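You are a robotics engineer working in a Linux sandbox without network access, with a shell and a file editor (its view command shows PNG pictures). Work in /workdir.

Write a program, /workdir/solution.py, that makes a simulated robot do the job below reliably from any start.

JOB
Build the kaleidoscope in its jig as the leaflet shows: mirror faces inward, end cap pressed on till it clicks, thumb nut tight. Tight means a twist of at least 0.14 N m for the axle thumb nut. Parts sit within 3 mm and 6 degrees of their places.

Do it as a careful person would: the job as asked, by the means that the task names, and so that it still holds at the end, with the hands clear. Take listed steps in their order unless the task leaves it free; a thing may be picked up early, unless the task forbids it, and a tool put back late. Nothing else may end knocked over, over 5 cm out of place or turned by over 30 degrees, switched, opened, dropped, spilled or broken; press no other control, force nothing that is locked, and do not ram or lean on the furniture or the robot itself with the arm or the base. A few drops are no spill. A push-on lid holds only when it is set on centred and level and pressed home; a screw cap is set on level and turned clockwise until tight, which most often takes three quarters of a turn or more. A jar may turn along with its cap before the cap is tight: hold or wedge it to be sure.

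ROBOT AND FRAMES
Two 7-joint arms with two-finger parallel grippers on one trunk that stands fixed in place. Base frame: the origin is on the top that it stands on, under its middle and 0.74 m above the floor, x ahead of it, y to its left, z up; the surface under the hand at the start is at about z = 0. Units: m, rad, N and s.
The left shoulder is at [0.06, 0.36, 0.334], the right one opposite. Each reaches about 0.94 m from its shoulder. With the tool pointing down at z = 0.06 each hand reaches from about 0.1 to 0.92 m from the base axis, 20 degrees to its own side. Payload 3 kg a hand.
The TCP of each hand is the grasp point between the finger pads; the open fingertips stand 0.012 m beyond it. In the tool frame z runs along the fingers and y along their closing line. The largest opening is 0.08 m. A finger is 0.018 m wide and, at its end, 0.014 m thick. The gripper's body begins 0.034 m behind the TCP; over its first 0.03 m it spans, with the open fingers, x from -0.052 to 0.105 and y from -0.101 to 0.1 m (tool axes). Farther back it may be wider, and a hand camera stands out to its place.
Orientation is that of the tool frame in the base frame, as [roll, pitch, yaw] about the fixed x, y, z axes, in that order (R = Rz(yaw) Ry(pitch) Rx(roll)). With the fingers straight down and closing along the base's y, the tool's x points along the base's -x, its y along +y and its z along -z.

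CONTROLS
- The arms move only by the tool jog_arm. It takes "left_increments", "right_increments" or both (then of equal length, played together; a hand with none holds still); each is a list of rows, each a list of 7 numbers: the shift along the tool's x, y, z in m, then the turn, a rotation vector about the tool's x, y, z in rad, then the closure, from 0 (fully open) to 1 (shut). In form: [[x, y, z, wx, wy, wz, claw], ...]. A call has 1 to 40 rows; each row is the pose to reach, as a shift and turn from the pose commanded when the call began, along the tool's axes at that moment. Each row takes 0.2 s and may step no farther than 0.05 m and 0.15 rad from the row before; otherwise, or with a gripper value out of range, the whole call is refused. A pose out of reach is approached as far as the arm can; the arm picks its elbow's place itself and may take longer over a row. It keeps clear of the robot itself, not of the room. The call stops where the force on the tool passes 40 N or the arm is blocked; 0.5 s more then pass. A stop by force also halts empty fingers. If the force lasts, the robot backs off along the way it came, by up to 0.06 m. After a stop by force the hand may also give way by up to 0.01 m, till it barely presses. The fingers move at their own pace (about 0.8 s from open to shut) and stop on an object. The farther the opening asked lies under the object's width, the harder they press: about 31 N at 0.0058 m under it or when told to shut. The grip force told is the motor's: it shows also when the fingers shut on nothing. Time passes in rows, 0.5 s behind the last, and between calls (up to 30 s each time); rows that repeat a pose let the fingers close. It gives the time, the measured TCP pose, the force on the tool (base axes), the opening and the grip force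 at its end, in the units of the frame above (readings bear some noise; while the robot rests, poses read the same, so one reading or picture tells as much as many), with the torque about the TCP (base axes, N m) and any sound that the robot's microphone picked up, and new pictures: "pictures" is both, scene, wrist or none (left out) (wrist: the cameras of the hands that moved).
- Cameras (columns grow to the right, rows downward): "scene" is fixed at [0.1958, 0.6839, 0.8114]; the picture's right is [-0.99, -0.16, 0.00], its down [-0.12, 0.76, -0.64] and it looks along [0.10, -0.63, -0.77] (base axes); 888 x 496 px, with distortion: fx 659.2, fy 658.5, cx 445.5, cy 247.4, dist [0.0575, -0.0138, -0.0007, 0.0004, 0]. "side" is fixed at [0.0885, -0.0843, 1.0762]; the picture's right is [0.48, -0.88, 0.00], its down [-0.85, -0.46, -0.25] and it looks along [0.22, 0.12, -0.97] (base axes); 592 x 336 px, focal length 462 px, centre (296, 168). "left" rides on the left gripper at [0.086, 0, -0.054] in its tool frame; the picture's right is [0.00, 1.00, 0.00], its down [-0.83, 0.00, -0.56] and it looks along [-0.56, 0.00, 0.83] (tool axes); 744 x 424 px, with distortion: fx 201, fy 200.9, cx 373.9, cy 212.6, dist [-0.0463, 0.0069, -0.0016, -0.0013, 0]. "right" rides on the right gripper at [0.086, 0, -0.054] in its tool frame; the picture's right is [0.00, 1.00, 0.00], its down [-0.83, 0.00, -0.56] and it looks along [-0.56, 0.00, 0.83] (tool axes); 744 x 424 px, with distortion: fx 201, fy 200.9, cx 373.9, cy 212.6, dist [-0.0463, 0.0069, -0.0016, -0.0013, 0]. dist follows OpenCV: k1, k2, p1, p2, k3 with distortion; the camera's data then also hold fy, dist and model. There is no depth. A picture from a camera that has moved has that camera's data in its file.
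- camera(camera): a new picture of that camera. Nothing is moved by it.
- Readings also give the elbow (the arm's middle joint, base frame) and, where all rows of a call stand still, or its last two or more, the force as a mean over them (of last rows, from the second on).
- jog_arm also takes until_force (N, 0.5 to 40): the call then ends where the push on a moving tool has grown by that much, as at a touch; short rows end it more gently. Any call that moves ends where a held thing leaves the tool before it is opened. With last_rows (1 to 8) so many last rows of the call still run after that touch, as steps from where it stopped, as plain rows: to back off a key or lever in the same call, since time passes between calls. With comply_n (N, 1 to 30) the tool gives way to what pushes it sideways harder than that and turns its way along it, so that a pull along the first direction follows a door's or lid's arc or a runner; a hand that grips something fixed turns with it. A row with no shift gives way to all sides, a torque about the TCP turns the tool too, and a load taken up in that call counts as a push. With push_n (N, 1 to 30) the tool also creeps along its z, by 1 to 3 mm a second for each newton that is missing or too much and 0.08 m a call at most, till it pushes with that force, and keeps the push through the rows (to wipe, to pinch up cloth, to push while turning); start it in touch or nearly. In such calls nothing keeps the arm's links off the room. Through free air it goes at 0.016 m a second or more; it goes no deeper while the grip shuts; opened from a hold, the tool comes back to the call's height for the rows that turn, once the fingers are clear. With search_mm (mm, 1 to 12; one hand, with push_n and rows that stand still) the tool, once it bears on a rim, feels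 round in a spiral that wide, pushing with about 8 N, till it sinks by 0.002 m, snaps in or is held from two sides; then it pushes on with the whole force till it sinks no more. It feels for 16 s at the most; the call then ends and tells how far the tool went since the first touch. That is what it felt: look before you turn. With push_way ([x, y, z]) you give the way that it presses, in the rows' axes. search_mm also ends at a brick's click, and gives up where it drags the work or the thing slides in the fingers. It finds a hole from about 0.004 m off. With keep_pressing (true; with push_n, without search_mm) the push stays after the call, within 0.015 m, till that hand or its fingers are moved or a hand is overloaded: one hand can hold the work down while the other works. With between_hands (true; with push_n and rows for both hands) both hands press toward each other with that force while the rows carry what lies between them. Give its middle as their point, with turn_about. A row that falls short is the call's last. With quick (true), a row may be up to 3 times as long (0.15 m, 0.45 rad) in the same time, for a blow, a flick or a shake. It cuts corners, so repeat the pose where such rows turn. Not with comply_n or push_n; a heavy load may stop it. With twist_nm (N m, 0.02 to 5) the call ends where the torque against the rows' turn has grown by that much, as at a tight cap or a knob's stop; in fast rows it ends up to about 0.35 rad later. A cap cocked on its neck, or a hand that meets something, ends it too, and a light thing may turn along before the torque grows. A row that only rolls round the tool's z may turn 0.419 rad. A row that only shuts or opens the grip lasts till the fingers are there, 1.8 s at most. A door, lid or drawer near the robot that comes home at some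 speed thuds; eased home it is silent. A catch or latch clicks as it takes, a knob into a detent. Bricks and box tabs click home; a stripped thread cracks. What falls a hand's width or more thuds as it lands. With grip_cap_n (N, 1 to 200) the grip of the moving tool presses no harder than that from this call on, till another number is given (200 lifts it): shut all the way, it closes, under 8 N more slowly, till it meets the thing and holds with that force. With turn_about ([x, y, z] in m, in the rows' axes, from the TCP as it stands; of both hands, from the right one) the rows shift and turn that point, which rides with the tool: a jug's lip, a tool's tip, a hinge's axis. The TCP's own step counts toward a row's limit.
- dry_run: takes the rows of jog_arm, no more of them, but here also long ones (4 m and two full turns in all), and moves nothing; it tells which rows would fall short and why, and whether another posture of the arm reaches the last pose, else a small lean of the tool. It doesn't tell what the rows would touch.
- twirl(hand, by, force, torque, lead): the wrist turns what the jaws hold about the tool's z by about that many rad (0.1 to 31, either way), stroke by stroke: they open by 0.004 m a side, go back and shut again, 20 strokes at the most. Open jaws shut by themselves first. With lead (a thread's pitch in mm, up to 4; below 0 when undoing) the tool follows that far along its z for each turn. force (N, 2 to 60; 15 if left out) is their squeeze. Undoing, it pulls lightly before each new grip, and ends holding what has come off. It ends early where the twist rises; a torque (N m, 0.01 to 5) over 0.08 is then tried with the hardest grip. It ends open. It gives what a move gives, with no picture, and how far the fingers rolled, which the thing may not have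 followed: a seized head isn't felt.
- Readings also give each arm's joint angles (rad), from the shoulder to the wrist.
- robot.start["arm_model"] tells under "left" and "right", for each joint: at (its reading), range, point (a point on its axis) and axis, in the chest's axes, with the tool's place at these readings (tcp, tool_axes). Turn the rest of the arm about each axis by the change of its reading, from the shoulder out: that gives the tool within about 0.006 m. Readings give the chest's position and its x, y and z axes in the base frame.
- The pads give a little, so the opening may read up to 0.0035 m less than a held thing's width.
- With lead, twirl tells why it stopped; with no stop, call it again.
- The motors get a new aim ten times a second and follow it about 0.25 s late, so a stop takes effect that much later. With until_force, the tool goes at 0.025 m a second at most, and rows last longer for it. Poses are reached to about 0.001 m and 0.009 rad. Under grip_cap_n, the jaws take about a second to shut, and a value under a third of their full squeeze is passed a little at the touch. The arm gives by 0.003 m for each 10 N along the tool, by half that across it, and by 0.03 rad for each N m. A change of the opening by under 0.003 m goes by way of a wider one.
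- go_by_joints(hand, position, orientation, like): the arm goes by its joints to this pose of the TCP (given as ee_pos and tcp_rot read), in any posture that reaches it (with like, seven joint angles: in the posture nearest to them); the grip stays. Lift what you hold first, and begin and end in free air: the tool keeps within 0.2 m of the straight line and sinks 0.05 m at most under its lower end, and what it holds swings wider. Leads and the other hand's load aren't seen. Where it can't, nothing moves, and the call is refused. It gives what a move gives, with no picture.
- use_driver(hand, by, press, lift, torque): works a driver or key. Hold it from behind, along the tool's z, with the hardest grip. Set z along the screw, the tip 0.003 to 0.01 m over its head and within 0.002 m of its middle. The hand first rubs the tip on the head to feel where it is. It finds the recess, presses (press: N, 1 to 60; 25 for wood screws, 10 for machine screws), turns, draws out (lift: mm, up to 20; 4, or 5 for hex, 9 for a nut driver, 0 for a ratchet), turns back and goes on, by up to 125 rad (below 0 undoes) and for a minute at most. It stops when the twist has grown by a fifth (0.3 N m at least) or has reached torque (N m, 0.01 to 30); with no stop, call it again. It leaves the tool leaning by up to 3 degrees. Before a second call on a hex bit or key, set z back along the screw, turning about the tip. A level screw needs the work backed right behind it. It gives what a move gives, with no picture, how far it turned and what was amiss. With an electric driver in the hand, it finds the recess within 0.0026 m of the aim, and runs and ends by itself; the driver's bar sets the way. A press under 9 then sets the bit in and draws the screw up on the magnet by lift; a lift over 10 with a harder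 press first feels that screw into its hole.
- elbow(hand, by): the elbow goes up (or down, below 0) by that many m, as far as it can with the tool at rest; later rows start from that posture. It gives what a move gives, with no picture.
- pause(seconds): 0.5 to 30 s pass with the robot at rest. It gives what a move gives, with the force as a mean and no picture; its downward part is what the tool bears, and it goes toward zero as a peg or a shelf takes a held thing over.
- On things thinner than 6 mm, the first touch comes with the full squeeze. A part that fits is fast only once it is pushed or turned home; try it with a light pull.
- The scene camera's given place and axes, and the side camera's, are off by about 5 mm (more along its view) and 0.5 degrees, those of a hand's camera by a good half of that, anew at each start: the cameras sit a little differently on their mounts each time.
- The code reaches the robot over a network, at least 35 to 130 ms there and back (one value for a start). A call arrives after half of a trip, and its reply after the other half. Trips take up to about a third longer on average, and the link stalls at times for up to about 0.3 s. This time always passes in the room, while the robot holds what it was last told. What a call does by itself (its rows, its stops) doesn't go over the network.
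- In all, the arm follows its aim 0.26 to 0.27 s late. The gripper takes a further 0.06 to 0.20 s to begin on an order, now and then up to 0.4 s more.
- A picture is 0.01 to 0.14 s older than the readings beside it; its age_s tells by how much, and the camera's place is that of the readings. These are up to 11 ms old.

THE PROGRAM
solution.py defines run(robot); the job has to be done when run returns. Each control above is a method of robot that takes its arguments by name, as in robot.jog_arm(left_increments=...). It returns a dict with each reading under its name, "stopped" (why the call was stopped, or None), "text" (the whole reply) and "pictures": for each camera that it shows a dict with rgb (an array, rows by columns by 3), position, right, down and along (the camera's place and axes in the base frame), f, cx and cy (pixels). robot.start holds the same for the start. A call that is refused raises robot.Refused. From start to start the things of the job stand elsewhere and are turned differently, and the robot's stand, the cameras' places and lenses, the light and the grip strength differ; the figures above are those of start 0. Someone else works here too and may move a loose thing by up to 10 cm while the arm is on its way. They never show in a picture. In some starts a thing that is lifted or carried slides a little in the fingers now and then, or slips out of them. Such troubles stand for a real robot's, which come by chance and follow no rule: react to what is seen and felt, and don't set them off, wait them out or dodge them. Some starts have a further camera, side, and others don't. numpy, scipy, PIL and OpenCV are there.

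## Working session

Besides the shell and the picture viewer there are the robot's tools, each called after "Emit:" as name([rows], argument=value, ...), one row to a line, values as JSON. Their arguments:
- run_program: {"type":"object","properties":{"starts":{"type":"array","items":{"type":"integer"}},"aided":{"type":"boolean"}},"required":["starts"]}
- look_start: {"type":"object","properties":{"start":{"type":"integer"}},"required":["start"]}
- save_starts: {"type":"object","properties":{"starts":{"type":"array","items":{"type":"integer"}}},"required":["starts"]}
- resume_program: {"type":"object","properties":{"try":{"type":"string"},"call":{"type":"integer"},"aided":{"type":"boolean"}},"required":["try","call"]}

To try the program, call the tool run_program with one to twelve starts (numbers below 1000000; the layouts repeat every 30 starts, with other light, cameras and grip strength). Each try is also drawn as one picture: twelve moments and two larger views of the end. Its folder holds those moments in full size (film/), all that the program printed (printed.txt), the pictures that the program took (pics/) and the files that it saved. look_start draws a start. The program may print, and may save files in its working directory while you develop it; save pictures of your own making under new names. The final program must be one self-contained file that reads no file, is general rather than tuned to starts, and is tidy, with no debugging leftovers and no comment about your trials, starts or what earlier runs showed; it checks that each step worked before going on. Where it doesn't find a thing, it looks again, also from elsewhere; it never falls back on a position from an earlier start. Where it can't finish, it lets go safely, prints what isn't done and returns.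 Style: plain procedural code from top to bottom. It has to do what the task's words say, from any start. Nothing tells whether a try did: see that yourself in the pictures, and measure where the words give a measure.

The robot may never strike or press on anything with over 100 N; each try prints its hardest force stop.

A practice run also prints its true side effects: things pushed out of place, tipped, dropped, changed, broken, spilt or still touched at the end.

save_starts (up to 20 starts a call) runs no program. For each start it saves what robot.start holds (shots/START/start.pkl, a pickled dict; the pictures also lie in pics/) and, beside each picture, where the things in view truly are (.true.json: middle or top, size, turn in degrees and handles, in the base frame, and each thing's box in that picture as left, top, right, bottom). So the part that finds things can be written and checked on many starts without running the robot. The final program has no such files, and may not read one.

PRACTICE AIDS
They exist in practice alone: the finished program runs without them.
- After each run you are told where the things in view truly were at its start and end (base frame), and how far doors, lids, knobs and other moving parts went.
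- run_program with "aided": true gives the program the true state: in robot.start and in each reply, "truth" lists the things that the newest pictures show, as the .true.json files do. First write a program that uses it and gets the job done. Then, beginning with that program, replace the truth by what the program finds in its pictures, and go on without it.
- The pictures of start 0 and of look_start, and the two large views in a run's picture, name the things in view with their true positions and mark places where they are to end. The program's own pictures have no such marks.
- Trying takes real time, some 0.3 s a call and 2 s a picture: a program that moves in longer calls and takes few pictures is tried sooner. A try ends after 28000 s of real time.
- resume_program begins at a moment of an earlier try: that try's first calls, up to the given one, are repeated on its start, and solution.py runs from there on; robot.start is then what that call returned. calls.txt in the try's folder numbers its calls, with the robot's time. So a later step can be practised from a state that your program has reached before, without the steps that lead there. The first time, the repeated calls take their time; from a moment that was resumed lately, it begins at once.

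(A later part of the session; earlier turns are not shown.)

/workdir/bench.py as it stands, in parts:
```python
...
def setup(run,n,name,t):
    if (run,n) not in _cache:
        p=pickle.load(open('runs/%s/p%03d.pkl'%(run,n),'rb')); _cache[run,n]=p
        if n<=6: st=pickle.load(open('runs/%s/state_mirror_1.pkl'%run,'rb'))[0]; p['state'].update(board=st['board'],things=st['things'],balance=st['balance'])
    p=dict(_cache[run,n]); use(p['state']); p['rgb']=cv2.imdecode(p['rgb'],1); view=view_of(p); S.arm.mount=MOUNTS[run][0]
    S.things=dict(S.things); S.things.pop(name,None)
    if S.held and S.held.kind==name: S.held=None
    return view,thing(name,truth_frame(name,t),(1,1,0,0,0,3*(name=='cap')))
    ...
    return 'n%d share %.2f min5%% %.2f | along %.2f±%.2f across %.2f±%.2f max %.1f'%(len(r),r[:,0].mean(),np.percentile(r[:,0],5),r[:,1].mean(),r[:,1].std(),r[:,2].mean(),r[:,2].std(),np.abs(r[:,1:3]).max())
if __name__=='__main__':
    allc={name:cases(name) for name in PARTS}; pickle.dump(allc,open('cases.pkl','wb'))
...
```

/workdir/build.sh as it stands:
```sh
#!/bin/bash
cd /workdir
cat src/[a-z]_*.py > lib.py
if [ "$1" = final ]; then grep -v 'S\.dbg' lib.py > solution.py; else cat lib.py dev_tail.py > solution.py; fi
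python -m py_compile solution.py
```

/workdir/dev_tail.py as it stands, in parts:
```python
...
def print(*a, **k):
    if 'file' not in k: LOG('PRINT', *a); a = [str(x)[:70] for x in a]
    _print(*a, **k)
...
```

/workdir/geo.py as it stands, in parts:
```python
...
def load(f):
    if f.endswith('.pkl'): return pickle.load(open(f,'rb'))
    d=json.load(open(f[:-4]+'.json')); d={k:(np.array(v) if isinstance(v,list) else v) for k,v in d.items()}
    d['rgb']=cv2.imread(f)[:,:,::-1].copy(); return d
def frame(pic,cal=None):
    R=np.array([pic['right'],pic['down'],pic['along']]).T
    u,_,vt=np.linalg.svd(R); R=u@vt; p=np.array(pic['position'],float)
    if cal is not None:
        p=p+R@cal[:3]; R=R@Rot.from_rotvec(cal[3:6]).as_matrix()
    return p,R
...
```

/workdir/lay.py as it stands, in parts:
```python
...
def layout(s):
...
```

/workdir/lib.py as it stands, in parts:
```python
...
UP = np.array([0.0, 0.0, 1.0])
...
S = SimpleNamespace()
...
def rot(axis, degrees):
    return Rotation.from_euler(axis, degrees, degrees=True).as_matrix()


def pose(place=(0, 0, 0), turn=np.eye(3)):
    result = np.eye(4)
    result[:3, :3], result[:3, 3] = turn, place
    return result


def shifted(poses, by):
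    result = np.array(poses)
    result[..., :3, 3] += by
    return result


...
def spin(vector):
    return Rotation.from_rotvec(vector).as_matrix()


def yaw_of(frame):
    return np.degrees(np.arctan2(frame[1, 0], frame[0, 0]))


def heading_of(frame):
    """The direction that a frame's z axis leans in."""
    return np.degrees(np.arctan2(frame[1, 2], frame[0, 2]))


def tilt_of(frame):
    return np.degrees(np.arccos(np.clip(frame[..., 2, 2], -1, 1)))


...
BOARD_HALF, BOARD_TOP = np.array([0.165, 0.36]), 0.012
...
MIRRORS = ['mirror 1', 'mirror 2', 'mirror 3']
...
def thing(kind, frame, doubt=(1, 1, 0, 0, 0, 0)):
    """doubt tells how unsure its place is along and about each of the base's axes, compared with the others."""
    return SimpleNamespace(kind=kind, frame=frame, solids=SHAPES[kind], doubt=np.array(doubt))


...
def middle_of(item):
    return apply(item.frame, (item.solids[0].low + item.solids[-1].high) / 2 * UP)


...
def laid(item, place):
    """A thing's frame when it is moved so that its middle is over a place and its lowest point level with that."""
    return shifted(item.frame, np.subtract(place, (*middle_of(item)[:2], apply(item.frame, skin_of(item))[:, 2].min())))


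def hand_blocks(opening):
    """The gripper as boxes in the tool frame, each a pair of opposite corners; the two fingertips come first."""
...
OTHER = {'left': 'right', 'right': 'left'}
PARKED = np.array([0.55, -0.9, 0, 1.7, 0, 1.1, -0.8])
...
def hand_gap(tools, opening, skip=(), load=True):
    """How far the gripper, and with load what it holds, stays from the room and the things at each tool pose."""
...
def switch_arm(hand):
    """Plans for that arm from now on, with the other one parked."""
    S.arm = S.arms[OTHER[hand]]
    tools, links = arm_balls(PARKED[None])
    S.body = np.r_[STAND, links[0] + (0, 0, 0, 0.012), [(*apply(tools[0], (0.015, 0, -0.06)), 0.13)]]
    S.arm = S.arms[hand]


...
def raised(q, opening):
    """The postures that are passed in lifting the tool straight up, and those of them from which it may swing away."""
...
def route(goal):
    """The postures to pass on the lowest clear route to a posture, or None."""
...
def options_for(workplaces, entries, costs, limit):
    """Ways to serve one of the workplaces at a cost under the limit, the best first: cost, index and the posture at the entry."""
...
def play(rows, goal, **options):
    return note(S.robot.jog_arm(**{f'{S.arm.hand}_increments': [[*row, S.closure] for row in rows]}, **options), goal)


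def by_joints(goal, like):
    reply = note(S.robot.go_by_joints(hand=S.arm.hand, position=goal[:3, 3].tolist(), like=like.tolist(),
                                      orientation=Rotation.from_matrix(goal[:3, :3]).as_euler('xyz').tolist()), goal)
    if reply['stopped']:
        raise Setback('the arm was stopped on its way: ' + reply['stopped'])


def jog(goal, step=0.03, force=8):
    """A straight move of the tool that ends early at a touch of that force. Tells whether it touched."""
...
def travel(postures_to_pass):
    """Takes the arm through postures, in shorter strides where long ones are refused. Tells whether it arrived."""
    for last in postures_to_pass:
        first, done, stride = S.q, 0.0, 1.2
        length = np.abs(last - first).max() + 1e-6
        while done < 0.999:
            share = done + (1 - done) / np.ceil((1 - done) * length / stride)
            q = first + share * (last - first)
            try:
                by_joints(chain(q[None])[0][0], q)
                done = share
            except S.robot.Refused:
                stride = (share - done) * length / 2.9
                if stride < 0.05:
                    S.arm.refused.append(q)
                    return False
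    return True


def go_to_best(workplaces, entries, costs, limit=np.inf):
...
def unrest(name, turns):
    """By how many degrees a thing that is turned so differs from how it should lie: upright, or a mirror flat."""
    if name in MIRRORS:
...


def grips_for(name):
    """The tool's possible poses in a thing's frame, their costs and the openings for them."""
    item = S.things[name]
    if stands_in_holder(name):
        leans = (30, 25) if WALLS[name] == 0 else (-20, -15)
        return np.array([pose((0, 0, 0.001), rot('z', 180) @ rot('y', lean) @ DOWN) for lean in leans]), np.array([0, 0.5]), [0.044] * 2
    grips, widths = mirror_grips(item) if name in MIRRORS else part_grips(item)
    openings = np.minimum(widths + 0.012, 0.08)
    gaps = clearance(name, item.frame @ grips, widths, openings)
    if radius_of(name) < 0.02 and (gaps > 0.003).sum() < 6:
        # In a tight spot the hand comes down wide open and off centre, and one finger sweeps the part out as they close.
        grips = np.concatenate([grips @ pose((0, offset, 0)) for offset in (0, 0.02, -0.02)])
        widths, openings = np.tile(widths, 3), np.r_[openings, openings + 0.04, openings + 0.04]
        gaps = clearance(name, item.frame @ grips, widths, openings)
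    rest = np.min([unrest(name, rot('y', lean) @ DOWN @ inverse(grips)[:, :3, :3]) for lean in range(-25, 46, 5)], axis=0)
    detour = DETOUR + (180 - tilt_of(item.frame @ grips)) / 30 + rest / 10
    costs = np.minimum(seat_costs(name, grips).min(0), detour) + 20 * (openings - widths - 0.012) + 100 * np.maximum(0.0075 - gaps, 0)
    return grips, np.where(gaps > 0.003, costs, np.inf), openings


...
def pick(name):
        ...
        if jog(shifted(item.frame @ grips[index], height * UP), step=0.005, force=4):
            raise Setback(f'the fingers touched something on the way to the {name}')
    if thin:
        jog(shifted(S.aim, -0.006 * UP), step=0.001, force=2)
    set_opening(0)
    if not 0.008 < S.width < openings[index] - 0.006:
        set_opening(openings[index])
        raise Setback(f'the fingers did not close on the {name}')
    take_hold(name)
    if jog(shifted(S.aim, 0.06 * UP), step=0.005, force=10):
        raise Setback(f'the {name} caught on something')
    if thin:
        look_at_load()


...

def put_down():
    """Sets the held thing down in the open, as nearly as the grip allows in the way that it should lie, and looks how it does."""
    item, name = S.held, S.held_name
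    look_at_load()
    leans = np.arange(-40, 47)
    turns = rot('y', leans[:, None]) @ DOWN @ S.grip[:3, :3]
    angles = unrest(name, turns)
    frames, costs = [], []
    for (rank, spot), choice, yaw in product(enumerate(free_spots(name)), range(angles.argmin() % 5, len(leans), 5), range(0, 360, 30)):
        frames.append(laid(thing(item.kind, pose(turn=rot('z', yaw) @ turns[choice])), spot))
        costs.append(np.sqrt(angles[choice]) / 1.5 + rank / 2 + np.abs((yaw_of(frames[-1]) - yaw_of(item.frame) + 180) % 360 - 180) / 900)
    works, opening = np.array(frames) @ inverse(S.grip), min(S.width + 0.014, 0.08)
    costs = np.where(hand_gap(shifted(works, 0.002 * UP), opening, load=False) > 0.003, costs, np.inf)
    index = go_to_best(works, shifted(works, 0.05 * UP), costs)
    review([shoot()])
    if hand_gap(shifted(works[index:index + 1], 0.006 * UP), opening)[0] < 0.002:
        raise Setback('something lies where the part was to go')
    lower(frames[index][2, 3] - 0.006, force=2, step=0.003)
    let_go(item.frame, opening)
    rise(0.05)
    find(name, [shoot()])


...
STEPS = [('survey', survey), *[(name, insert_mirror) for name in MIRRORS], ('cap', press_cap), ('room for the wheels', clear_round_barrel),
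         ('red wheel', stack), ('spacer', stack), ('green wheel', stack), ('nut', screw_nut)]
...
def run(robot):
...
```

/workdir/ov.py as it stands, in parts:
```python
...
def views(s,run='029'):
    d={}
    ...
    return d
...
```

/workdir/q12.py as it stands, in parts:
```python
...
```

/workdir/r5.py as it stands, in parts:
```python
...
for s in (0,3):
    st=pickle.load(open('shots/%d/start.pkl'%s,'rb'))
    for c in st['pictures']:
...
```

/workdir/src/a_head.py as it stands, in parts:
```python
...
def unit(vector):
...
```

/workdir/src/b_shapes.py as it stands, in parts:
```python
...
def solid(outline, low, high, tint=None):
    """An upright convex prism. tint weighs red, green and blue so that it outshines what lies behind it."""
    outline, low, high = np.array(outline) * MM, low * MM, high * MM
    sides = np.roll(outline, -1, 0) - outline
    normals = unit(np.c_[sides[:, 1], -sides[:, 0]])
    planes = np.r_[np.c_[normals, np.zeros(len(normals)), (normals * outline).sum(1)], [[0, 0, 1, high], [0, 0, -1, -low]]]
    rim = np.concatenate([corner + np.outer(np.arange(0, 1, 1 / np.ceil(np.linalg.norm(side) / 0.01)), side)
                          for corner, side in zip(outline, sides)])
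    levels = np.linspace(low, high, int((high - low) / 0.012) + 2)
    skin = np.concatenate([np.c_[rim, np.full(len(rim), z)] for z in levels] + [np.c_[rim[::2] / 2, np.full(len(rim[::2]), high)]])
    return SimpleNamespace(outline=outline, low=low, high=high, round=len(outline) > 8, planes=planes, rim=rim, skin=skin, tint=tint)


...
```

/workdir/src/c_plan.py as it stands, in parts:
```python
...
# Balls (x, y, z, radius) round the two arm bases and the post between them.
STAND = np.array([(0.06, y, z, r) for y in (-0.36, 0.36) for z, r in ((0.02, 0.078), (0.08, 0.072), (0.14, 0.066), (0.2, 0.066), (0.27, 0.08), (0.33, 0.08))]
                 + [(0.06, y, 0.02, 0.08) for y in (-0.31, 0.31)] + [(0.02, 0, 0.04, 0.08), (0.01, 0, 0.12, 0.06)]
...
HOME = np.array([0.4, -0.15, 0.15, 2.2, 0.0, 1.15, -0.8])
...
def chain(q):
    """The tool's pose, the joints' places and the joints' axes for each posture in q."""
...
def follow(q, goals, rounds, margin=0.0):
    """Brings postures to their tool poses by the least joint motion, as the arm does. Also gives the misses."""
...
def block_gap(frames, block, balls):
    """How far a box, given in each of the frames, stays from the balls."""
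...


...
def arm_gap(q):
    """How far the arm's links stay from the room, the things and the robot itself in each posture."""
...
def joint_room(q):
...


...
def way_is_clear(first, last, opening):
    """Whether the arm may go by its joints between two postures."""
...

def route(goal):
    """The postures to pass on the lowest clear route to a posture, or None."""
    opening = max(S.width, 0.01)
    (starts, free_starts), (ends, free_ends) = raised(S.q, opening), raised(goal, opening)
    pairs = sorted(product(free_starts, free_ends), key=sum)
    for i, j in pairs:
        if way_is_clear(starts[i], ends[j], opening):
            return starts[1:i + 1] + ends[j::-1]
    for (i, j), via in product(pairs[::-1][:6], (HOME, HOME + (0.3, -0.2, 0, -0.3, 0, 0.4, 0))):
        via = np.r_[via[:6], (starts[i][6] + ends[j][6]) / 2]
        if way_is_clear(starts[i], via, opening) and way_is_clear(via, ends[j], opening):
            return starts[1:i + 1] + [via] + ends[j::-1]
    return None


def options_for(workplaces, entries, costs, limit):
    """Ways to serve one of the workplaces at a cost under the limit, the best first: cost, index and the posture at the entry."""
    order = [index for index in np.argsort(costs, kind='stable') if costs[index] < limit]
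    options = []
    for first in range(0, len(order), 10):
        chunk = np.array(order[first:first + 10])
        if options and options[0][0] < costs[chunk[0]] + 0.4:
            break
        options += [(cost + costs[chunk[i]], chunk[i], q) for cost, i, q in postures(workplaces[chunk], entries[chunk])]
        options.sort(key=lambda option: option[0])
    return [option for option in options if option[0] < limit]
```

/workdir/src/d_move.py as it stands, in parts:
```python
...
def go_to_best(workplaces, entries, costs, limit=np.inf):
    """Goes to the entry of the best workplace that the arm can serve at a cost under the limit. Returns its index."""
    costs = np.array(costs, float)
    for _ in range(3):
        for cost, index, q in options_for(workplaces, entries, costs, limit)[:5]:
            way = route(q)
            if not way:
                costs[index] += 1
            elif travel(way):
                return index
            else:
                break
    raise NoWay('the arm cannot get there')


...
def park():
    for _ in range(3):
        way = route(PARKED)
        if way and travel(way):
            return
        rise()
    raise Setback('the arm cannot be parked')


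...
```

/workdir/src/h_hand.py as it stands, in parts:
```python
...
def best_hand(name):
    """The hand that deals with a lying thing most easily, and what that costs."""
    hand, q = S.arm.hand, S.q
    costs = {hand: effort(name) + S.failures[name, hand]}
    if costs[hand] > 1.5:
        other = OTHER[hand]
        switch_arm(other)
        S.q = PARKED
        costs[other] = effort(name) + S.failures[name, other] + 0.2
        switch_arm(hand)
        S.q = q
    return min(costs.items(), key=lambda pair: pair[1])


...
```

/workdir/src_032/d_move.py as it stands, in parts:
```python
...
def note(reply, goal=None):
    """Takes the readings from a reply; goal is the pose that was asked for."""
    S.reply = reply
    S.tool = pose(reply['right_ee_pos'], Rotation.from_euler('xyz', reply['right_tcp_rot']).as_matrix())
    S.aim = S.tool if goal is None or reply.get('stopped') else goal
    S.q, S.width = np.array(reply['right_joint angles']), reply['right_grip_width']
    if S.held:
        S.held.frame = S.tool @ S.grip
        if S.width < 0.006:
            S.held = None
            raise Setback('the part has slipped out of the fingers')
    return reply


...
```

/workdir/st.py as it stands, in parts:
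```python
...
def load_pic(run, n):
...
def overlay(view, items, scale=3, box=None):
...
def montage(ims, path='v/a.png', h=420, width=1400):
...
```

```bash
cd /workdir && python - <<'E'
def rep(path, old, new):
    s=open(path).read(); assert s.count(old)==1,(path,old,s.count(old)); open(path,'w').write(s.replace(old,new))
rep('src/b_shapes.py',"""    skin = np.concatenate([np.c_[rim, np.full(len(rim), z)] for z in levels] + [np.c_[rim[::2] / 2, np.full(len(rim[::2]), high)]])
""","""    lid = (rim[::2] + outline.mean(0)) / 2
    skin = np.concatenate([np.c_[rim, np.full(len(rim), z)] for z in levels] + [np.c_[lid, np.full(len(lid), high)]])
""")
E
./build.sh; python q16.py; python q12.py 26
```

```text
0.01 0.006 18
   4.5 [310 -10   1   1] [13.3 72.6 26.8] [ 4.5  4.5 20.8 10.9 12.1  5.8  6.9 19.3 37.9] [ 4.5  4.5 20.8 13.8]
   4.5 [130  10  -1  -1] [13.3 72.6 26.8] [ 4.5  4.5 10.9 20.8 12.1  5.8 22.5  8.   5.9] [ 4.5  4.5 13.8 20.8]
   4.1 [305 -10   1   1] [14.3 72.3 26.8] [ 4.5  4.5 20.8 14.1 17.9 11.5  4.1 16.4 36.6] [ 4.5  4.5 20.1 15.6]
   4.1 [305  -5   1   1] [14.5 72.  26.7] [ 5.   5.  21.7 12.7 14.4  5.   4.1 26.6 45.8] [ 5.   5.  18.9 14.2]
0.02 0.006 42
   5.4 [115   0  -1  -1] [25.6 74.9 26.5] [ 5.5  5.5 16.  22.5 17.4  5.4 32.5  6.1  7.2] [ 5.5  5.5 13.5 20.5]
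   5.4 [295   0   1   1] [25.6 74.9 26.5] [ 5.5  5.5 22.5 16.  17.4  5.4  8.2 36.5 54.5] [ 5.5  5.5 20.5 13.5]
   5.1 [290   0   1   1] [26.7 73.5 26.5] [ 5.5  5.5 22.5 17.2 17.2  6.3  5.1 36.5 54.5] [ 5.5  5.5 18.6 12.4]
   5.0 [295  -5   1   1] [25.4 75.3 26.7] [ 5.   5.  21.7 17.4 20.1 11.6  8.2 26.3 45.8] [ 5.   5.  21.5 15. ]
0.027 0.006 64
   5.5 [110   0  -1  -1] [33.3 75.9 26.5] [ 5.5  5.5 17.2 22.5 17.2  6.3 33.   6.4  9.4] [ 5.5  5.5 12.4 22.5]
   5.5 [280   0   1   1] [35.5 71.6 26.5] [ 5.5  5.5 22.5 19.6 17.   7.2  5.8 36.5 55.2] [ 5.5  5.5 20.5  9.9]
   5.5 [290   0   1   1] [33.3 75.9 26.5] [ 5.5  5.5 22.5 17.2 17.2  6.3 12.1 36.5 54.5] [ 5.5  5.5 22.5 12.4]
   5.5 [285   0   1   1] [34.5 73.8 26.5] [ 5.5  5.5 22.5 18.4 17.   6.8  9.  36.5 54.5] [ 5.5  5.5 22.4 11.2]
pushes
0 0.01 82 5.5 [125  10  -1   1]
0 0.02 6 4.0 [90 45 -1  1]
0 0.03 0 1.8 [65 45  1  1]
0 0.04 0 -0.0 [75 45 -1  1]
0.006 0.01 76 6.7 [235 -25  -1  -1]
0.006 0.02 10 4.5 [140  30  -1   1]
0.006 0.03 1 3.1 [260 -20   1   1]
0.006 0.04 0 2.2 [255 -20   1   1]
26 [ 0.37 -0.08]  cap r1.2 | red r0.6 | spa r6.1 l6.1 | gre r1.5 | nut r1.5 l0.4 | 12
```

```bash
cd /workdir && python - <<'E'
def rep(path, old, new):
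    s=open(path).read(); assert s.count(old)==1,(path,old,s.count(old)); open(path,'w').write(s.replace(old,new))
rep('src/c_plan.py',"((0.02, 0.078), (0.08, 0.072), (0.14, 0.066), (0.2, 0.066), (0.27, 0.08), (0.33, 0.08))","((0.02, 0.077), (0.08, 0.068), (0.13, 0.061), (0.18, 0.061), (0.26, 0.08), (0.33, 0.08))")
rep('src/h_hand.py',"(0, 0.02, -0.02)","(0, 0.021, -0.021)")
rep('src/h_hand.py',"openings + 0.04, openings + 0.04]","openings + 0.042, openings + 0.042]")
rep('src/d_move.py','''    """Takes the arm through postures, in shorter strides where long ones are refused. Tells whether it arrived."""''',
'''    """Takes the arm through postures, in shorter strides where long ones are refused. Tells whether it arrived.

    Rows may come nearer to the robot itself than a move by the joints, so they are the last resort.
    """''')
rep('src/d_move.py','''            try:
                by_joints(chain(q[None])[0][0], q)
                done = share
            except S.robot.Refused:
                stride = (share - done) * length / 2.9
                if stride < 0.05:
                    S.arm.refused.append(q)
                    return False
    return True
''','''            goal = chain(q[None])[0][0]
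            try:
                by_joints(goal, q)
            except S.robot.Refused:
                if (share - done) * length > 0.2:
                    stride = (share - done) * length / 2.9
                    continue
                S.arm.refused.append(q)
                if np.abs(last - q).max() > 0.45 and np.abs(first - q).max() > 0.45 or jog(goal, step=0.01):
                    return False
                S.arm.refused.pop()
            done = share
    return True
''')
E
./build.sh; cat > fake.py <<'E'
"""Kinematic stand-in for the robot, with vision stubbed by the truth: tests the planning alone."""
import pickle,time,sys
import lib, lay
from lib import *
np.set_printoptions(precision=2, suppress=True, linewidth=220)
class Refused(Exception): pass
class Fake:
    Refused=Refused
    def __init__(s,n):
        s.start=pickle.load(open('shots/%d/start.pkl'%n,'rb')); s.r={k:v for k,v in s.start.items() if k.startswith(('left_','right_'))}; s.n=0; s.t=0; s.mingap=9; s.ref=0
    def out(s,h,q,stopped=None):
        T=chain(q[None])[0][0]; s.n+=1
        s.r.update({h+'_ee_pos':T[:3,3],h+'_tcp_rot':Rotation.from_matrix(T[:3,:3]).as_euler('xyz'),h+'_joint angles':q})
        return dict(s.r,stopped=stopped)
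    def go_by_joints(s,hand,position,orientation,like):
        q=follow(np.array(like)[None],pose(position,Rotation.from_euler('xyz',orientation).as_matrix()),8)[0]
        g=min(arm_gap(q)[0],min(block_gap(chain(q)[0],b,S.body[:12])[0] for b in hand_blocks(.03))-.012)
        if g<.003: s.ref+=1; raise Refused('no way')
        s.t+=1+np.abs(q[0]-S.q).max()*1.5
        return s.out(hand,q[0])
    def jog_arm(s,**k):
        h=S.arm.hand; rows=np.array(k[h+'_increments']); q=S.q[None]; s.t+=1+.2*len(rows)
        for r in rows:
            if np.abs(r[:6]).max(): q=follow(q,S.aim@pose(r[:3],spin(r[3:6])),4)[0]
        w=.08*(1-rows[-1,6]); s.r[h+'_grip_width']=max(w,.014 if w==0 else 0)
        return s.out(h,q[0])
    def pause(s,seconds): return s.out(S.arm.hand,S.q)
def install(n):
    B,parts=lay.layout(n)
    def find_board(v): S.board.frame=pose(B); return True
    def find(name,views):
        if name in last: 
            it=last.pop(name); t=unrest(name,it.frame[:3,:3])
            if name in MIRRORS: f=pose(turn=rot('z',heading_of(it.frame))@rot('y',90*np.sign(-it.frame[2,0])))
            else: f=pose(turn=rot('z',yaw_of(it.frame))) if t<37 else pose(turn=rot('z',heading_of(it.frame))@rot('y',90))
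            S.things[name]=thing(it.kind,laid(thing(it.kind,f),(*middle_of(it)[:2],BOARD_TOP)))
        else: S.things[name]=thing(name,parts.get(name,pose(B+(.08,-.15,.012))))
        return True
    last={}; lg=lib.let_go
    def let_go(f,o): last[S.held_name]=S.held; lg(f,o)
    def mark(name):
        f=getattr(lib,name)
        def g(*a): trail.append(name[:3]+':'+S.arm.hand[0]) if name!='park' or 1 else 0; return f(*a)
        setattr(lib,name,g)
    for m in ('take_hold','put_down','park'): mark(m)
    vars(lib).update(find_board=find_board,find=find,let_go=let_go,shoot=lambda:None,fit=lambda *a:(1,100),balance_colours=lambda v:0,review=lambda *a:0,look_closely=lambda *a:0,look_at_load=lambda:True,
        seen_in_seat=lambda n:True,STEPS=[(a,b if a!='nut' else stack) for a,b in STEPS])
trail=[]
if __name__=='__main__':
    n=int(sys.argv[1]); install(n); r=Fake(n); t=time.time(); msgs=[]
    lib.print=lambda m:msgs.append(m[:60])
    at=lib.attempt
    def attempt(name,step): trail.append('|'+name[:3]); return at(name,step)
    lib.attempt=attempt
    lib.run(r); print(n,'calls',r.n,'t%.0f'%r.t,'cpu%.0f'%(time.time()-t),'ref',r.ref,' '.join(trail).replace('tak:','').replace('par:','P').replace('put:','DOWN'),msgs,flush=True)
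E
time (echo 15 26 9 3 | xargs -n1 -P2 env OMP_NUM_THREADS=1 OPENBLAS_NUM_THREADS=1 python fake.py)
```

```text
15 calls 191 t419 cpu46 ref 3 |sur Pl |mir r |mir Pr l |mir l |cap l |roo |red l DOWNl l |spa l |gre l |nut Pl r DOWNr r Pr ['The kaleidoscope is built.']
26 calls 169 t374 cpu62 ref 0 |sur Pl |mir r |mir r |mir r |cap r |roo r DOWNr |red r |spa r |gre Pr l |nut l Pl ['The kaleidoscope is built.']
9 calls 178 t410 cpu48 ref 0 |sur Pl |mir r |mir r |mir r |cap r |roo |red Pr l |spa Pl r DOWNr r |gre Pr l |nut l DOWNl l Pl ['The kaleidoscope is built.']
3 calls 182 t394 cpu49 ref 0 |sur Pl |mir r |mir r |mir r |cap Pr l |roo |red l |spa l DOWNl l |gre l |nut Pl r Pr ['The kaleidoscope is built.']
real	1m52.327s
user	3m12.457s
sys	0m12.146s
```

```bash
cd /workdir && (echo 0 1 2 4 5 6 7 8 10 11 12 13 14 16 17 18 19 20 21 22 23 24 25 27 28 29 | xargs -n1 -P2 env OMP_NUM_THREADS=1 OPENBLAS_NUM_THREADS=1 python fake.py > /tmp/fake.txt 2>&1; sed "s/\['The kaleidoscope is built.'\]/OK/" /tmp/fake.txt | cut -c1-260)
```

```text
Still running in the background as job /tmp/bash_jobs.1000/f310a51eac14 (pid 8923).
```

```bash
cat /tmp/bash_jobs.1000/f310a51eac14/stdout
```

```text
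1 calls 163 t363 cpu38 ref 0 |sur Pl |mir r |mir r |mir r |cap Pr l |roo |red Pl r |spa r |gre r |nut Pr l Pl OK
0 calls 88 t192 cpu49 ref 0 |sur Pl |mir r |mir r |mir r |cap Pr Pr Pr Pr Pr Pr Pr Pr Pr Pr ['cap: the arm cannot be parked', 'cap: the arm cannot be parked', 'cap: the arm cannot be parked', 'cap: the arm cannot be parked', 'cap: the arm fell short in a strai
2 calls 174 t384 cpu51 ref 0 |sur Pl |mir r |mir r |mir r |cap r |roo Pr l DOWNl |red l |spa l |gre l |nut l Pl OK
4 calls 161 t356 cpu45 ref 2 |sur Pl |mir r |mir r |mir r |cap r |roo r DOWNr |red r |spa r |gre r |nut r Pr ['parking: the arm has no room for a straight move', 'The kaleidoscope is built.']
5 calls 152 t345 cpu35 ref 0 |sur Pl |mir r |mir Pr l |mir l |cap l |roo |red l |spa Pl r |gre Pr l |nut Pl r Pr OK
6 calls 163 t368 cpu37 ref 0 |sur Pl |mir r |mir r |mir r |cap r |roo |red Pr l DOWNl l |spa l |gre l |nut l Pl OK
7 calls 162 t360 cpu36 ref 0 |sur Pl |mir r |mir r |mir r |cap Pr l |roo |red l |spa l |gre l |nut Pl r Pr OK
8 calls 164 t372 cpu38 ref 0 |sur Pl |mir r |mir r |mir r |cap r |roo r DOWNr |red r |spa r |gre Pr l |nut Pl r Pr OK
10 calls 127 t245 cpu45 ref 20 |sur Pl |mir r |mir r |mir r |cap r |roo |red Pr Pr Pr Pr Pr Pr Pr Pr Pr Pr ['red wheel: the arm has no room for a straight move', 'red wheel: the arm has no room for a straight move', 'red wheel: the arm has no room for a straig
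11 calls 114 t243 cpu48 ref 0 |sur Pl |mir r |mir r |mir r |cap r |roo |red Pr Pr Pr Pr Pr Pr Pr Pr Pr Pr ['red wheel: the arm cannot be parked', 'red wheel: the arm cannot be parked', 'red wheel: the arm cannot be parked', 'red wheel: the arm cannot be parked
12 calls 170 t378 cpu58 ref 0 |sur Pl |mir r |mir r |mir r |cap r |roo r DOWNr |red Pr l |spa l |gre l |nut l Pl OK
13 calls 176 t394 cpu48 ref 0 |sur Pl |mir r |mir r |mir r |cap Pr l |roo |red Pl r |spa Pr l DOWNl l |gre l |nut Pl r Pr OK
16 calls 155 t340 cpu47 ref 0 |sur Pl |mir r |mir r |mir r |cap Pr l |roo |red l |spa Pl r |gre r |nut Pr l Pl OK
14 calls 177 t386 cpu51 ref 0 |sur Pl |mir r |mir r |mir r |cap Pr l |roo l DOWNl |red l |spa l |gre l |nut l Pl OK
18 calls 164 t368 cpu44 ref 0 |sur Pl |mir r |mir r |mir r |cap r |roo r DOWNr |red Pr l |spa l |gre l |nut l Pl OK
17 calls 154 t344 cpu49 ref 0 |sur Pl |mir r |mir r |mir r |cap Pr l |roo |red Pl r |spa r |gre r |nut Pr l Pl OK
19 calls 106 t206 cpu40 ref 20 |sur Pl |mir r |mir r |mir r |cap Pr Pr Pr Pr Pr Pr Pr Pr Pr Pr ['cap: the arm has no room for a straight move', 'cap: the arm has no room for a straight move', 'cap: the arm has no room for a straight move', 'cap: the arm has no
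20 calls 182 t398 cpu47 ref 0 |sur Pl |mir r |mir Pr l |mir l |cap Pl r |roo |red Pr l |spa Pl r |gre r |nut r Pr OK
22 calls 169 t358 cpu46 ref 0 |sur Pl |mir r |mir r |mir r |cap r |roo |red r |spa r |gre r |nut Pr l Pl OK
21 calls 186 t396 cpu64 ref 0 |sur Pl |mir r |mir r |mir r |cap Pr l |roo l DOWNl |red Pl r |spa Pr l |gre l |nut l Pl OK
23 calls 128 t244 cpu39 ref 20 |sur Pl |mir r |mir r |mir r |cap r |roo |red Pr Pr Pr Pr Pr Pr Pr Pr Pr Pr ['red wheel: the arm has no room for a straight move', 'red wheel: the arm has no room for a straight move', 'red wheel: the arm has no room for a straig
24 calls 164 t365 cpu47 ref 0 |sur Pl |mir r |mir r |mir r |cap Pr l |roo Pl r DOWNr |red r |spa r |gre Pr l |nut l Pl OK
25 calls 157 t316 cpu44 ref 20 |sur Pl |mir r |mir r |mir r |cap r |roo |red r |spa r |gre Pr Pr Pr Pr Pr Pr Pr Pr Pr Pr ['green wheel: the arm has no room for a straight move', 'green wheel: the arm has no room for a straight move', 'green wheel: the arm has 
27 calls 164 t364 cpu47 ref 0 |sur Pl |mir r |mir r |mir r |cap r |roo Pr l DOWNl |red l |spa l |gre l |nut l Pl OK
28 calls 173 t401 cpu49 ref 0 |sur Pl |mir r |mir r |mir r |cap r |roo r DOWNr r DOWNr |red r |spa r |gre Pr l |nut l Pl OK
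29 calls 161 t356 cpu42 ref 0 |sur Pl |mir r |mir r |mir r |cap r |roo |red r |spa r |gre Pr l |nut Pl r Pr OK
```

```bash
cd /workdir && sed -i 's/^PARKED = .*/PARKED = np.array([0.55, -0.4, 0, 1.1, 0, 1.1, -0.8])/' src/c_plan.py && sed -i 's/S.failures\[name, other\] + 0.2/S.failures[name, other] + 0.5/' src/h_hand.py && ./build.sh && (echo 0 10 11 19 4 15 9 3 | xargs -n1 -P2 env OMP_NUM_THREADS=1 OPENBLAS_NUM_THREADS=1 python fake.py > /tmp/fake.txt 2>&1; sed "s/\['The kaleidoscope is built.'\]/OK/" /tmp/fake.txt | cut -c1-260)
```

```text
0 calls 183 t397 cpu42 ref 0 |sur Pl |mir r |mir r |mir r |cap r |roo r DOWNr |red r |spa r |gre Pr l |nut l Pl OK
11 calls 162 t357 cpu41 ref 0 |sur Pl |mir r |mir r |mir r |cap r |roo |red r |spa r |gre Pr l |nut l Pl OK
10 calls 139 t296 cpu93 ref 0 |sur Pl |mir r |mir r |mir r |cap r |roo |red Pr l |spa Pl ['spacer: the arm cannot get there', 'spacer: the arm cannot get there', 'spacer: the arm cannot get there', 'spacer: the arm cannot get there', 'spacer: the arm cannot ge
19 calls 153 t348 cpu37 ref 0 |sur Pl |mir r |mir r |mir r |cap Pr l |roo |red l |spa l |gre l |nut Pl r Pr OK
4 calls 161 t357 cpu40 ref 0 |sur Pl |mir r |mir r |mir r |cap r |roo r DOWNr |red r |spa r |gre r |nut r Pr OK
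9 calls 180 t414 cpu37 ref 0 |sur Pl |mir r |mir r |mir r |cap r |roo |red Pr l |spa Pl r DOWNr r |gre Pr l |nut l DOWNl l Pl OK
15 calls 188 t398 cpu62 ref 0 |sur Pl |mir r |mir r |mir r |cap Pr l |roo |red l DOWNl l |spa l |gre l |nut Pl Pr ['nut: the arm cannot get there', 'nut: the arm cannot get there', 'nut: the arm cannot get there', 'nut: the arm cannot get there', 'nut: the arm
3 calls 183 t396 cpu40 ref 0 |sur Pl |mir r |mir r |mir r |cap Pr l |roo |red l |spa l DOWNl l |gre l |nut Pl r Pr OK
```

```bash
cd /workdir && cat > q17.py <<'E'
exec(open('q15.py').read().split('for s,name in')[0])
import lib
s,name=15,'nut'
B,parts=setup(s)
for n in ('cap','red wheel','spacer','green wheel'): S.things.pop(n)
for hand in OTHER:
    switch_arm(hand); S.q=PARKED; S.width=.08
    G,c,op=grips_for(name); W=S.things[name].frame@G; ok=np.flatnonzero(np.isfinite(c))
    print(hand,[(round(c[i],1),round(180-tilt_of(W[i]))*np.sign(W[i,2,0]),op[i]) for i in ok])
    o=options_for(W,shifted(W,.06*UP),c,np.inf)
    for cost,i,q in o[:5]:
        passed,free=raised(q,.08)
        print('  ',round(cost,1),i,q,arm_gap(q[None])*1000,len(passed),free,[round(hand_gap(chain(p[None])[0],.08)[0]*1000) for p in passed],route(q) is not None)
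E
python q17.py | sed 's/np.float64//g'
```

```text
left [((6.3), (-20.0), (0.07839999999999997)), ((7.1), (38.0), (0.07839999999999997))]
right [((6.3), (-20.0), (0.07839999999999997)), ((7.1), (38.0), (0.07839999999999997))]
   7.7 594 [-0.6  0.2  0.2  2.9  2.7 -0.4  0.1] [41.5] 1 [0] [14] False
   9.2 594 [ 0.5  0.4 -1.1  2.9 -2.8 -0.4 -1. ] [9.1] 1 [0] [14] False
```

```bash
cd /workdir && python - <<'E'
def sub(path, a, b, new):
    s=open(path).read(); i=s.index(a); j=s.index(b,i) if b else len(s)
    open(path,'w').write(s[:i]+new+s[j:])
def rep(path, old, new):
    s=open(path).read(); assert s.count(old)==1,(path,old,s.count(old)); open(path,'w').write(s.replace(old,new))
sub('src/c_plan.py','def route(goal):','def options_for','''def winding_way(first, last, opening, patience):
    """The postures between two others on a way that is found by growing a tree of clear moves from each at random, or None."""
    random, trees = np.random.default_rng(0), [[[first]], [[last]]]
    for turn in range(patience):
        own, other = trees[turn % 2], trees[1 - turn % 2]
        target = np.clip(random.normal((own[0][0] + HOME) / 2, 0.9), S.arm.low + 0.15, S.arm.high - 0.15)
        path = min(own, key=lambda path: np.linalg.norm(path[-1] - target))
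        q = path[-1] + random.uniform(0.2, 0.9) * unit(target - path[-1])
        before, after = hand_gap(chain(np.array([path[-1], q]))[0], opening)
        if after > min(before + 0.003, 0.03) and joint_room(q) > 0.1 and way_is_clear(path[-1], q, opening):
            own.append(path + [q])
            for meeting in sorted(other, key=lambda path: np.linalg.norm(path[-1] - q))[:2]:
                if way_is_clear(q, meeting[-1], opening):
                    return (own[-1] + meeting[::-1])[::-1 if turn % 2 else 1][1:-1]
    return None


def route(goal, patience):
    """The postures to pass on the lowest clear route to a posture, or None. With patience it may be a winding one."""
    opening = max(S.width, 0.01)
    (starts, free_starts), (ends, free_ends) = raised(S.q, opening), raised(goal, opening)
    pairs = sorted(product(free_starts, free_ends), key=sum)
    for i, j in pairs:
        if way_is_clear(starts[i], ends[j], opening):
            return starts[1:i + 1] + ends[j::-1]
    for (i, j), via in product(pairs[::-1][:6], (HOME, HOME + (0.3, -0.2, 0, -0.3, 0, 0.4, 0))):
        via = np.r_[via[:6], (starts[i][6] + ends[j][6]) / 2]
        if way_is_clear(starts[i], via, opening) and way_is_clear(via, ends[j], opening):
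            return starts[1:i + 1] + [via] + ends[j::-1]
    i, j = pairs[-1]
    middle = winding_way(starts[i], ends[j], opening, patience)
    return middle and starts[1:i + 1] + middle + ends[j::-1]


''')
rep('src/d_move.py','''    for _ in range(3):
        for cost, index, q in options_for(workplaces, entries, costs, limit)[:5]:
            way = route(q)
''','''    for patience in (0, 0, 200, 200):
        for cost, index, q in options_for(workplaces, entries, costs, limit)[:5]:
            way = route(q, patience)
''')
rep('src/d_move.py','route(PARKED)','route(PARKED, 200)')
E
./build.sh; sed -i 's/route(q) is not None/[(time.time(),np.array(route(q,200)),time.time())]/' q17.py; python q17.py | sed 's/np.float64//g' | cut -c1-200; python fake.py 15 | cut -c1-300
```

```text
left [((6.3), (-20.0), (0.07839999999999997)), ((7.1), (38.0), (0.07839999999999997))]
right [((6.3), (-20.0), (0.07839999999999997)), ((7.1), (38.0), (0.07839999999999997))]
   7.7 594 [-0.6  0.2  0.2  2.9  2.7 -0.4  0.1] [41.5] 1 [0] [14] [(1797990443.5121603, array([[ 0.6, -0.4,  0.3,  1.4, -0.2,  1.3, -0.3],
       [-0.6,  0.1,  0.2,  2.8,  2.4, -0.4, -0.1],
       [-0.6,  0.2,  0.2,  2.9,  2.7, -0.4,  0.1]]), 1797990443.9452503)]
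   9.2 594 [ 0.5  0.4 -1.1  2.9 -2.8 -0.4 -1. ] [9.1] 1 [0] [14] [(1797990443.9535127, array([[ 0.6, -0.4,  0.3,  1.4, -0.2,  1.3, -0.3],
       [ 0.5, -0.1,  0.3,  1.6, -0.4,  1.1, -0.2],
       [ 0.6, -0.2,  0.7,  2. , -0.1,  0.6, -0.4],
       [ 0.7,  0.2, -1.1,  2.6, -2.6, -0.1, -1.2],
       [ 0.6,  0.4, -1.1,  2.6, -2.6, -0.2, -1.2],
       [ 0.5,  0.4, -1.1,  2.9, -2.8, -0.4, -1. ]]), 1797990445.0797186)]
15 calls 203 t441 cpu41 ref 3 |sur Pl |mir r |mir r |mir r |cap Pr l |roo |red l DOWNl l |spa l |gre l |nut Pl r DOWNr r Pr ['The kaleidoscope is built.']
```

```bash
cd /workdir && cat > b3.py <<'E'
from st import *
import lib,glob,sys,time
ims=[]
for r in sys.argv[1:]:
    run='036_start%s'%r; n=len(glob.glob(f'runs/{run}/p*.pkl'))
    V=[];T={}
    for k in range(n-7,n):
        v,p=load_pic(run,k); V.append(v)
        for t in p['truth']:
            if 'mirror' in t['name']: T[tuple(t['centre'])]=t
    T=list(T.values()); views=V[2:5]
    for name in MIRRORS: S.things.pop(name,None)
    for name in MIRRORS:
        t0=time.time(); ok=find(name,views)
        if not ok: print(run,name,'not found %.2f %d'%S.dbg2); continue
        it=S.things[name]; m=middle_of(it); t=min(T,key=lambda t:np.linalg.norm(m-t['centre']))
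        print(run,it.kind,'q%.2f %d'%S.dbg2,'err',(m-t['centre'])*1000,'z',t['centre'][2],'tilt %.0f vs %d'%(tilt_of(it.frame),t['tilt']),'roll %.0f'%np.degrees(np.arcsin(it.frame[2,1])),'head %.0f'%((heading_of(it.frame)-t['yaw'])%90),'free' if it.doubt[2] else 'flat','%.0fs'%(time.time()-t0))
    ims.append(overlay(views[1],[S.things[n] for n in MIRRORS if n in S.things],scale=4))
pickle.dump(ims,open('/tmp/ims%s.pkl'%sys.argv[1],'wb'))
E
(python b3.py 0 1 2 4 > /tmp/a.txt 2>&1 & python b3.py 7 8 10 13 > /tmp/b.txt 2>&1; wait); cat /tmp/a.txt /tmp/b.txt; python -c "
from st import *
montage(pickle.load(open('/tmp/ims0.pkl','rb'))+pickle.load(open('/tmp/ims7.pkl','rb')),h=300)"
```

```text
036_start0 mirror q0.98 8 err [ 0.19 -0.83  0.  ] z 0.013 tilt 90 vs 90 roll 0 head 90 flat 2s
036_start0 mirror q0.94 8 err [ 0.26 -0.35  1.  ] z 0.013 tilt 90 vs 90 roll -0 head 90 free 2s
036_start0 mirror q0.92 8 err [ 0.63 -0.48  1.  ] z 0.013 tilt 90 vs 90 roll 0 head 90 free 2s
036_start1 mirror q0.99 5 err [-0.13 -0.12  0.  ] z 0.013 tilt 90 vs 90 roll 0 head 90 flat 2s
036_start1 mirror q0.71 5 err [-0.93  0.4  -1.19] z 0.033 tilt 71 vs 109 roll -2 head 90 free 3s
036_start1 mirror 3 not found 0.60 4
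036_start2 mirror q0.99 7 err [-0.52  0.47  0.  ] z 0.013 tilt 90 vs 90 roll 0 head 90 flat 2s
036_start2 mirror q0.90 7 err [ 0.18 -2.45  1.96] z 0.013 tilt 96 vs 90 roll 3 head 88 free 3s
036_start2 mirror q0.89 7 err [-0.63 -0.01 -0.56] z 0.013 tilt 88 vs 90 roll 0 head 0 free 2s
036_start4 mirror q0.85 8 err [0.01 0.4  0.  ] z 0.013 tilt 90 vs 90 roll 0 head 0 flat 2s
036_start4 mirror q0.93 8 err [ 3.58 -0.22  0.  ] z 0.013 tilt 90 vs 90 roll 0 head 1 flat 2s
036_start4 shiny mirror q0.77 8 err [-3.62  2.08  0.  ] z 0.013 tilt 90 vs 90 roll 0 head 90 flat 2s
036_start7 mirror q0.95 4 err [-0.07  1.01  0.  ] z 0.013 tilt 90 vs 90 roll 0 head 90 flat 2s
036_start7 mirror q0.95 4 err [-0.35  0.6   0.  ] z 0.013 tilt 90 vs 90 roll 0 head 90 flat 2s
036_start7 mirror q0.87 4 err [1.65 1.12 2.98] z 0.013 tilt 86 vs 90 roll -1 head 90 free 2s
036_start8 shiny mirror q0.88 2 err [1.6  1.08 0.52] z 0.039 tilt 87 vs 92 roll -6 head 1 free 3s
036_start8 mirror 2 not found 0.23 1
036_start8 mirror 3 not found 0.23 1
036_start10 mirror q0.78 8 err [ 0.72  0.35 -0.21] z 0.017 tilt 94 vs 86 roll 4 head 89 free 4s
036_start10 shiny mirror q0.82 8 err [0.54 0.17 2.29] z 0.016 tilt 91 vs 90 roll -12 head 1 free 3s
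036_start10 shiny mirror q0.69 7 err [-1.59  2.56  0.  ] z 0.013 tilt 90 vs 90 roll 0 head 90 flat 3s
036_start13 shiny mirror q0.88 8 err [0.19 0.46 0.  ] z 0.013 tilt 90 vs 90 roll 0 head 90 flat 2s
036_start13 shiny mirror q0.90 8 err [0.19 0.32 1.86] z 0.013 tilt 91 vs 90 roll -2 head 90 free 2s
036_start13 shiny mirror q0.87 8 err [-1.47  0.3   1.72] z 0.013 tilt 87 vs 90 roll -5 head 89 free 2s
```

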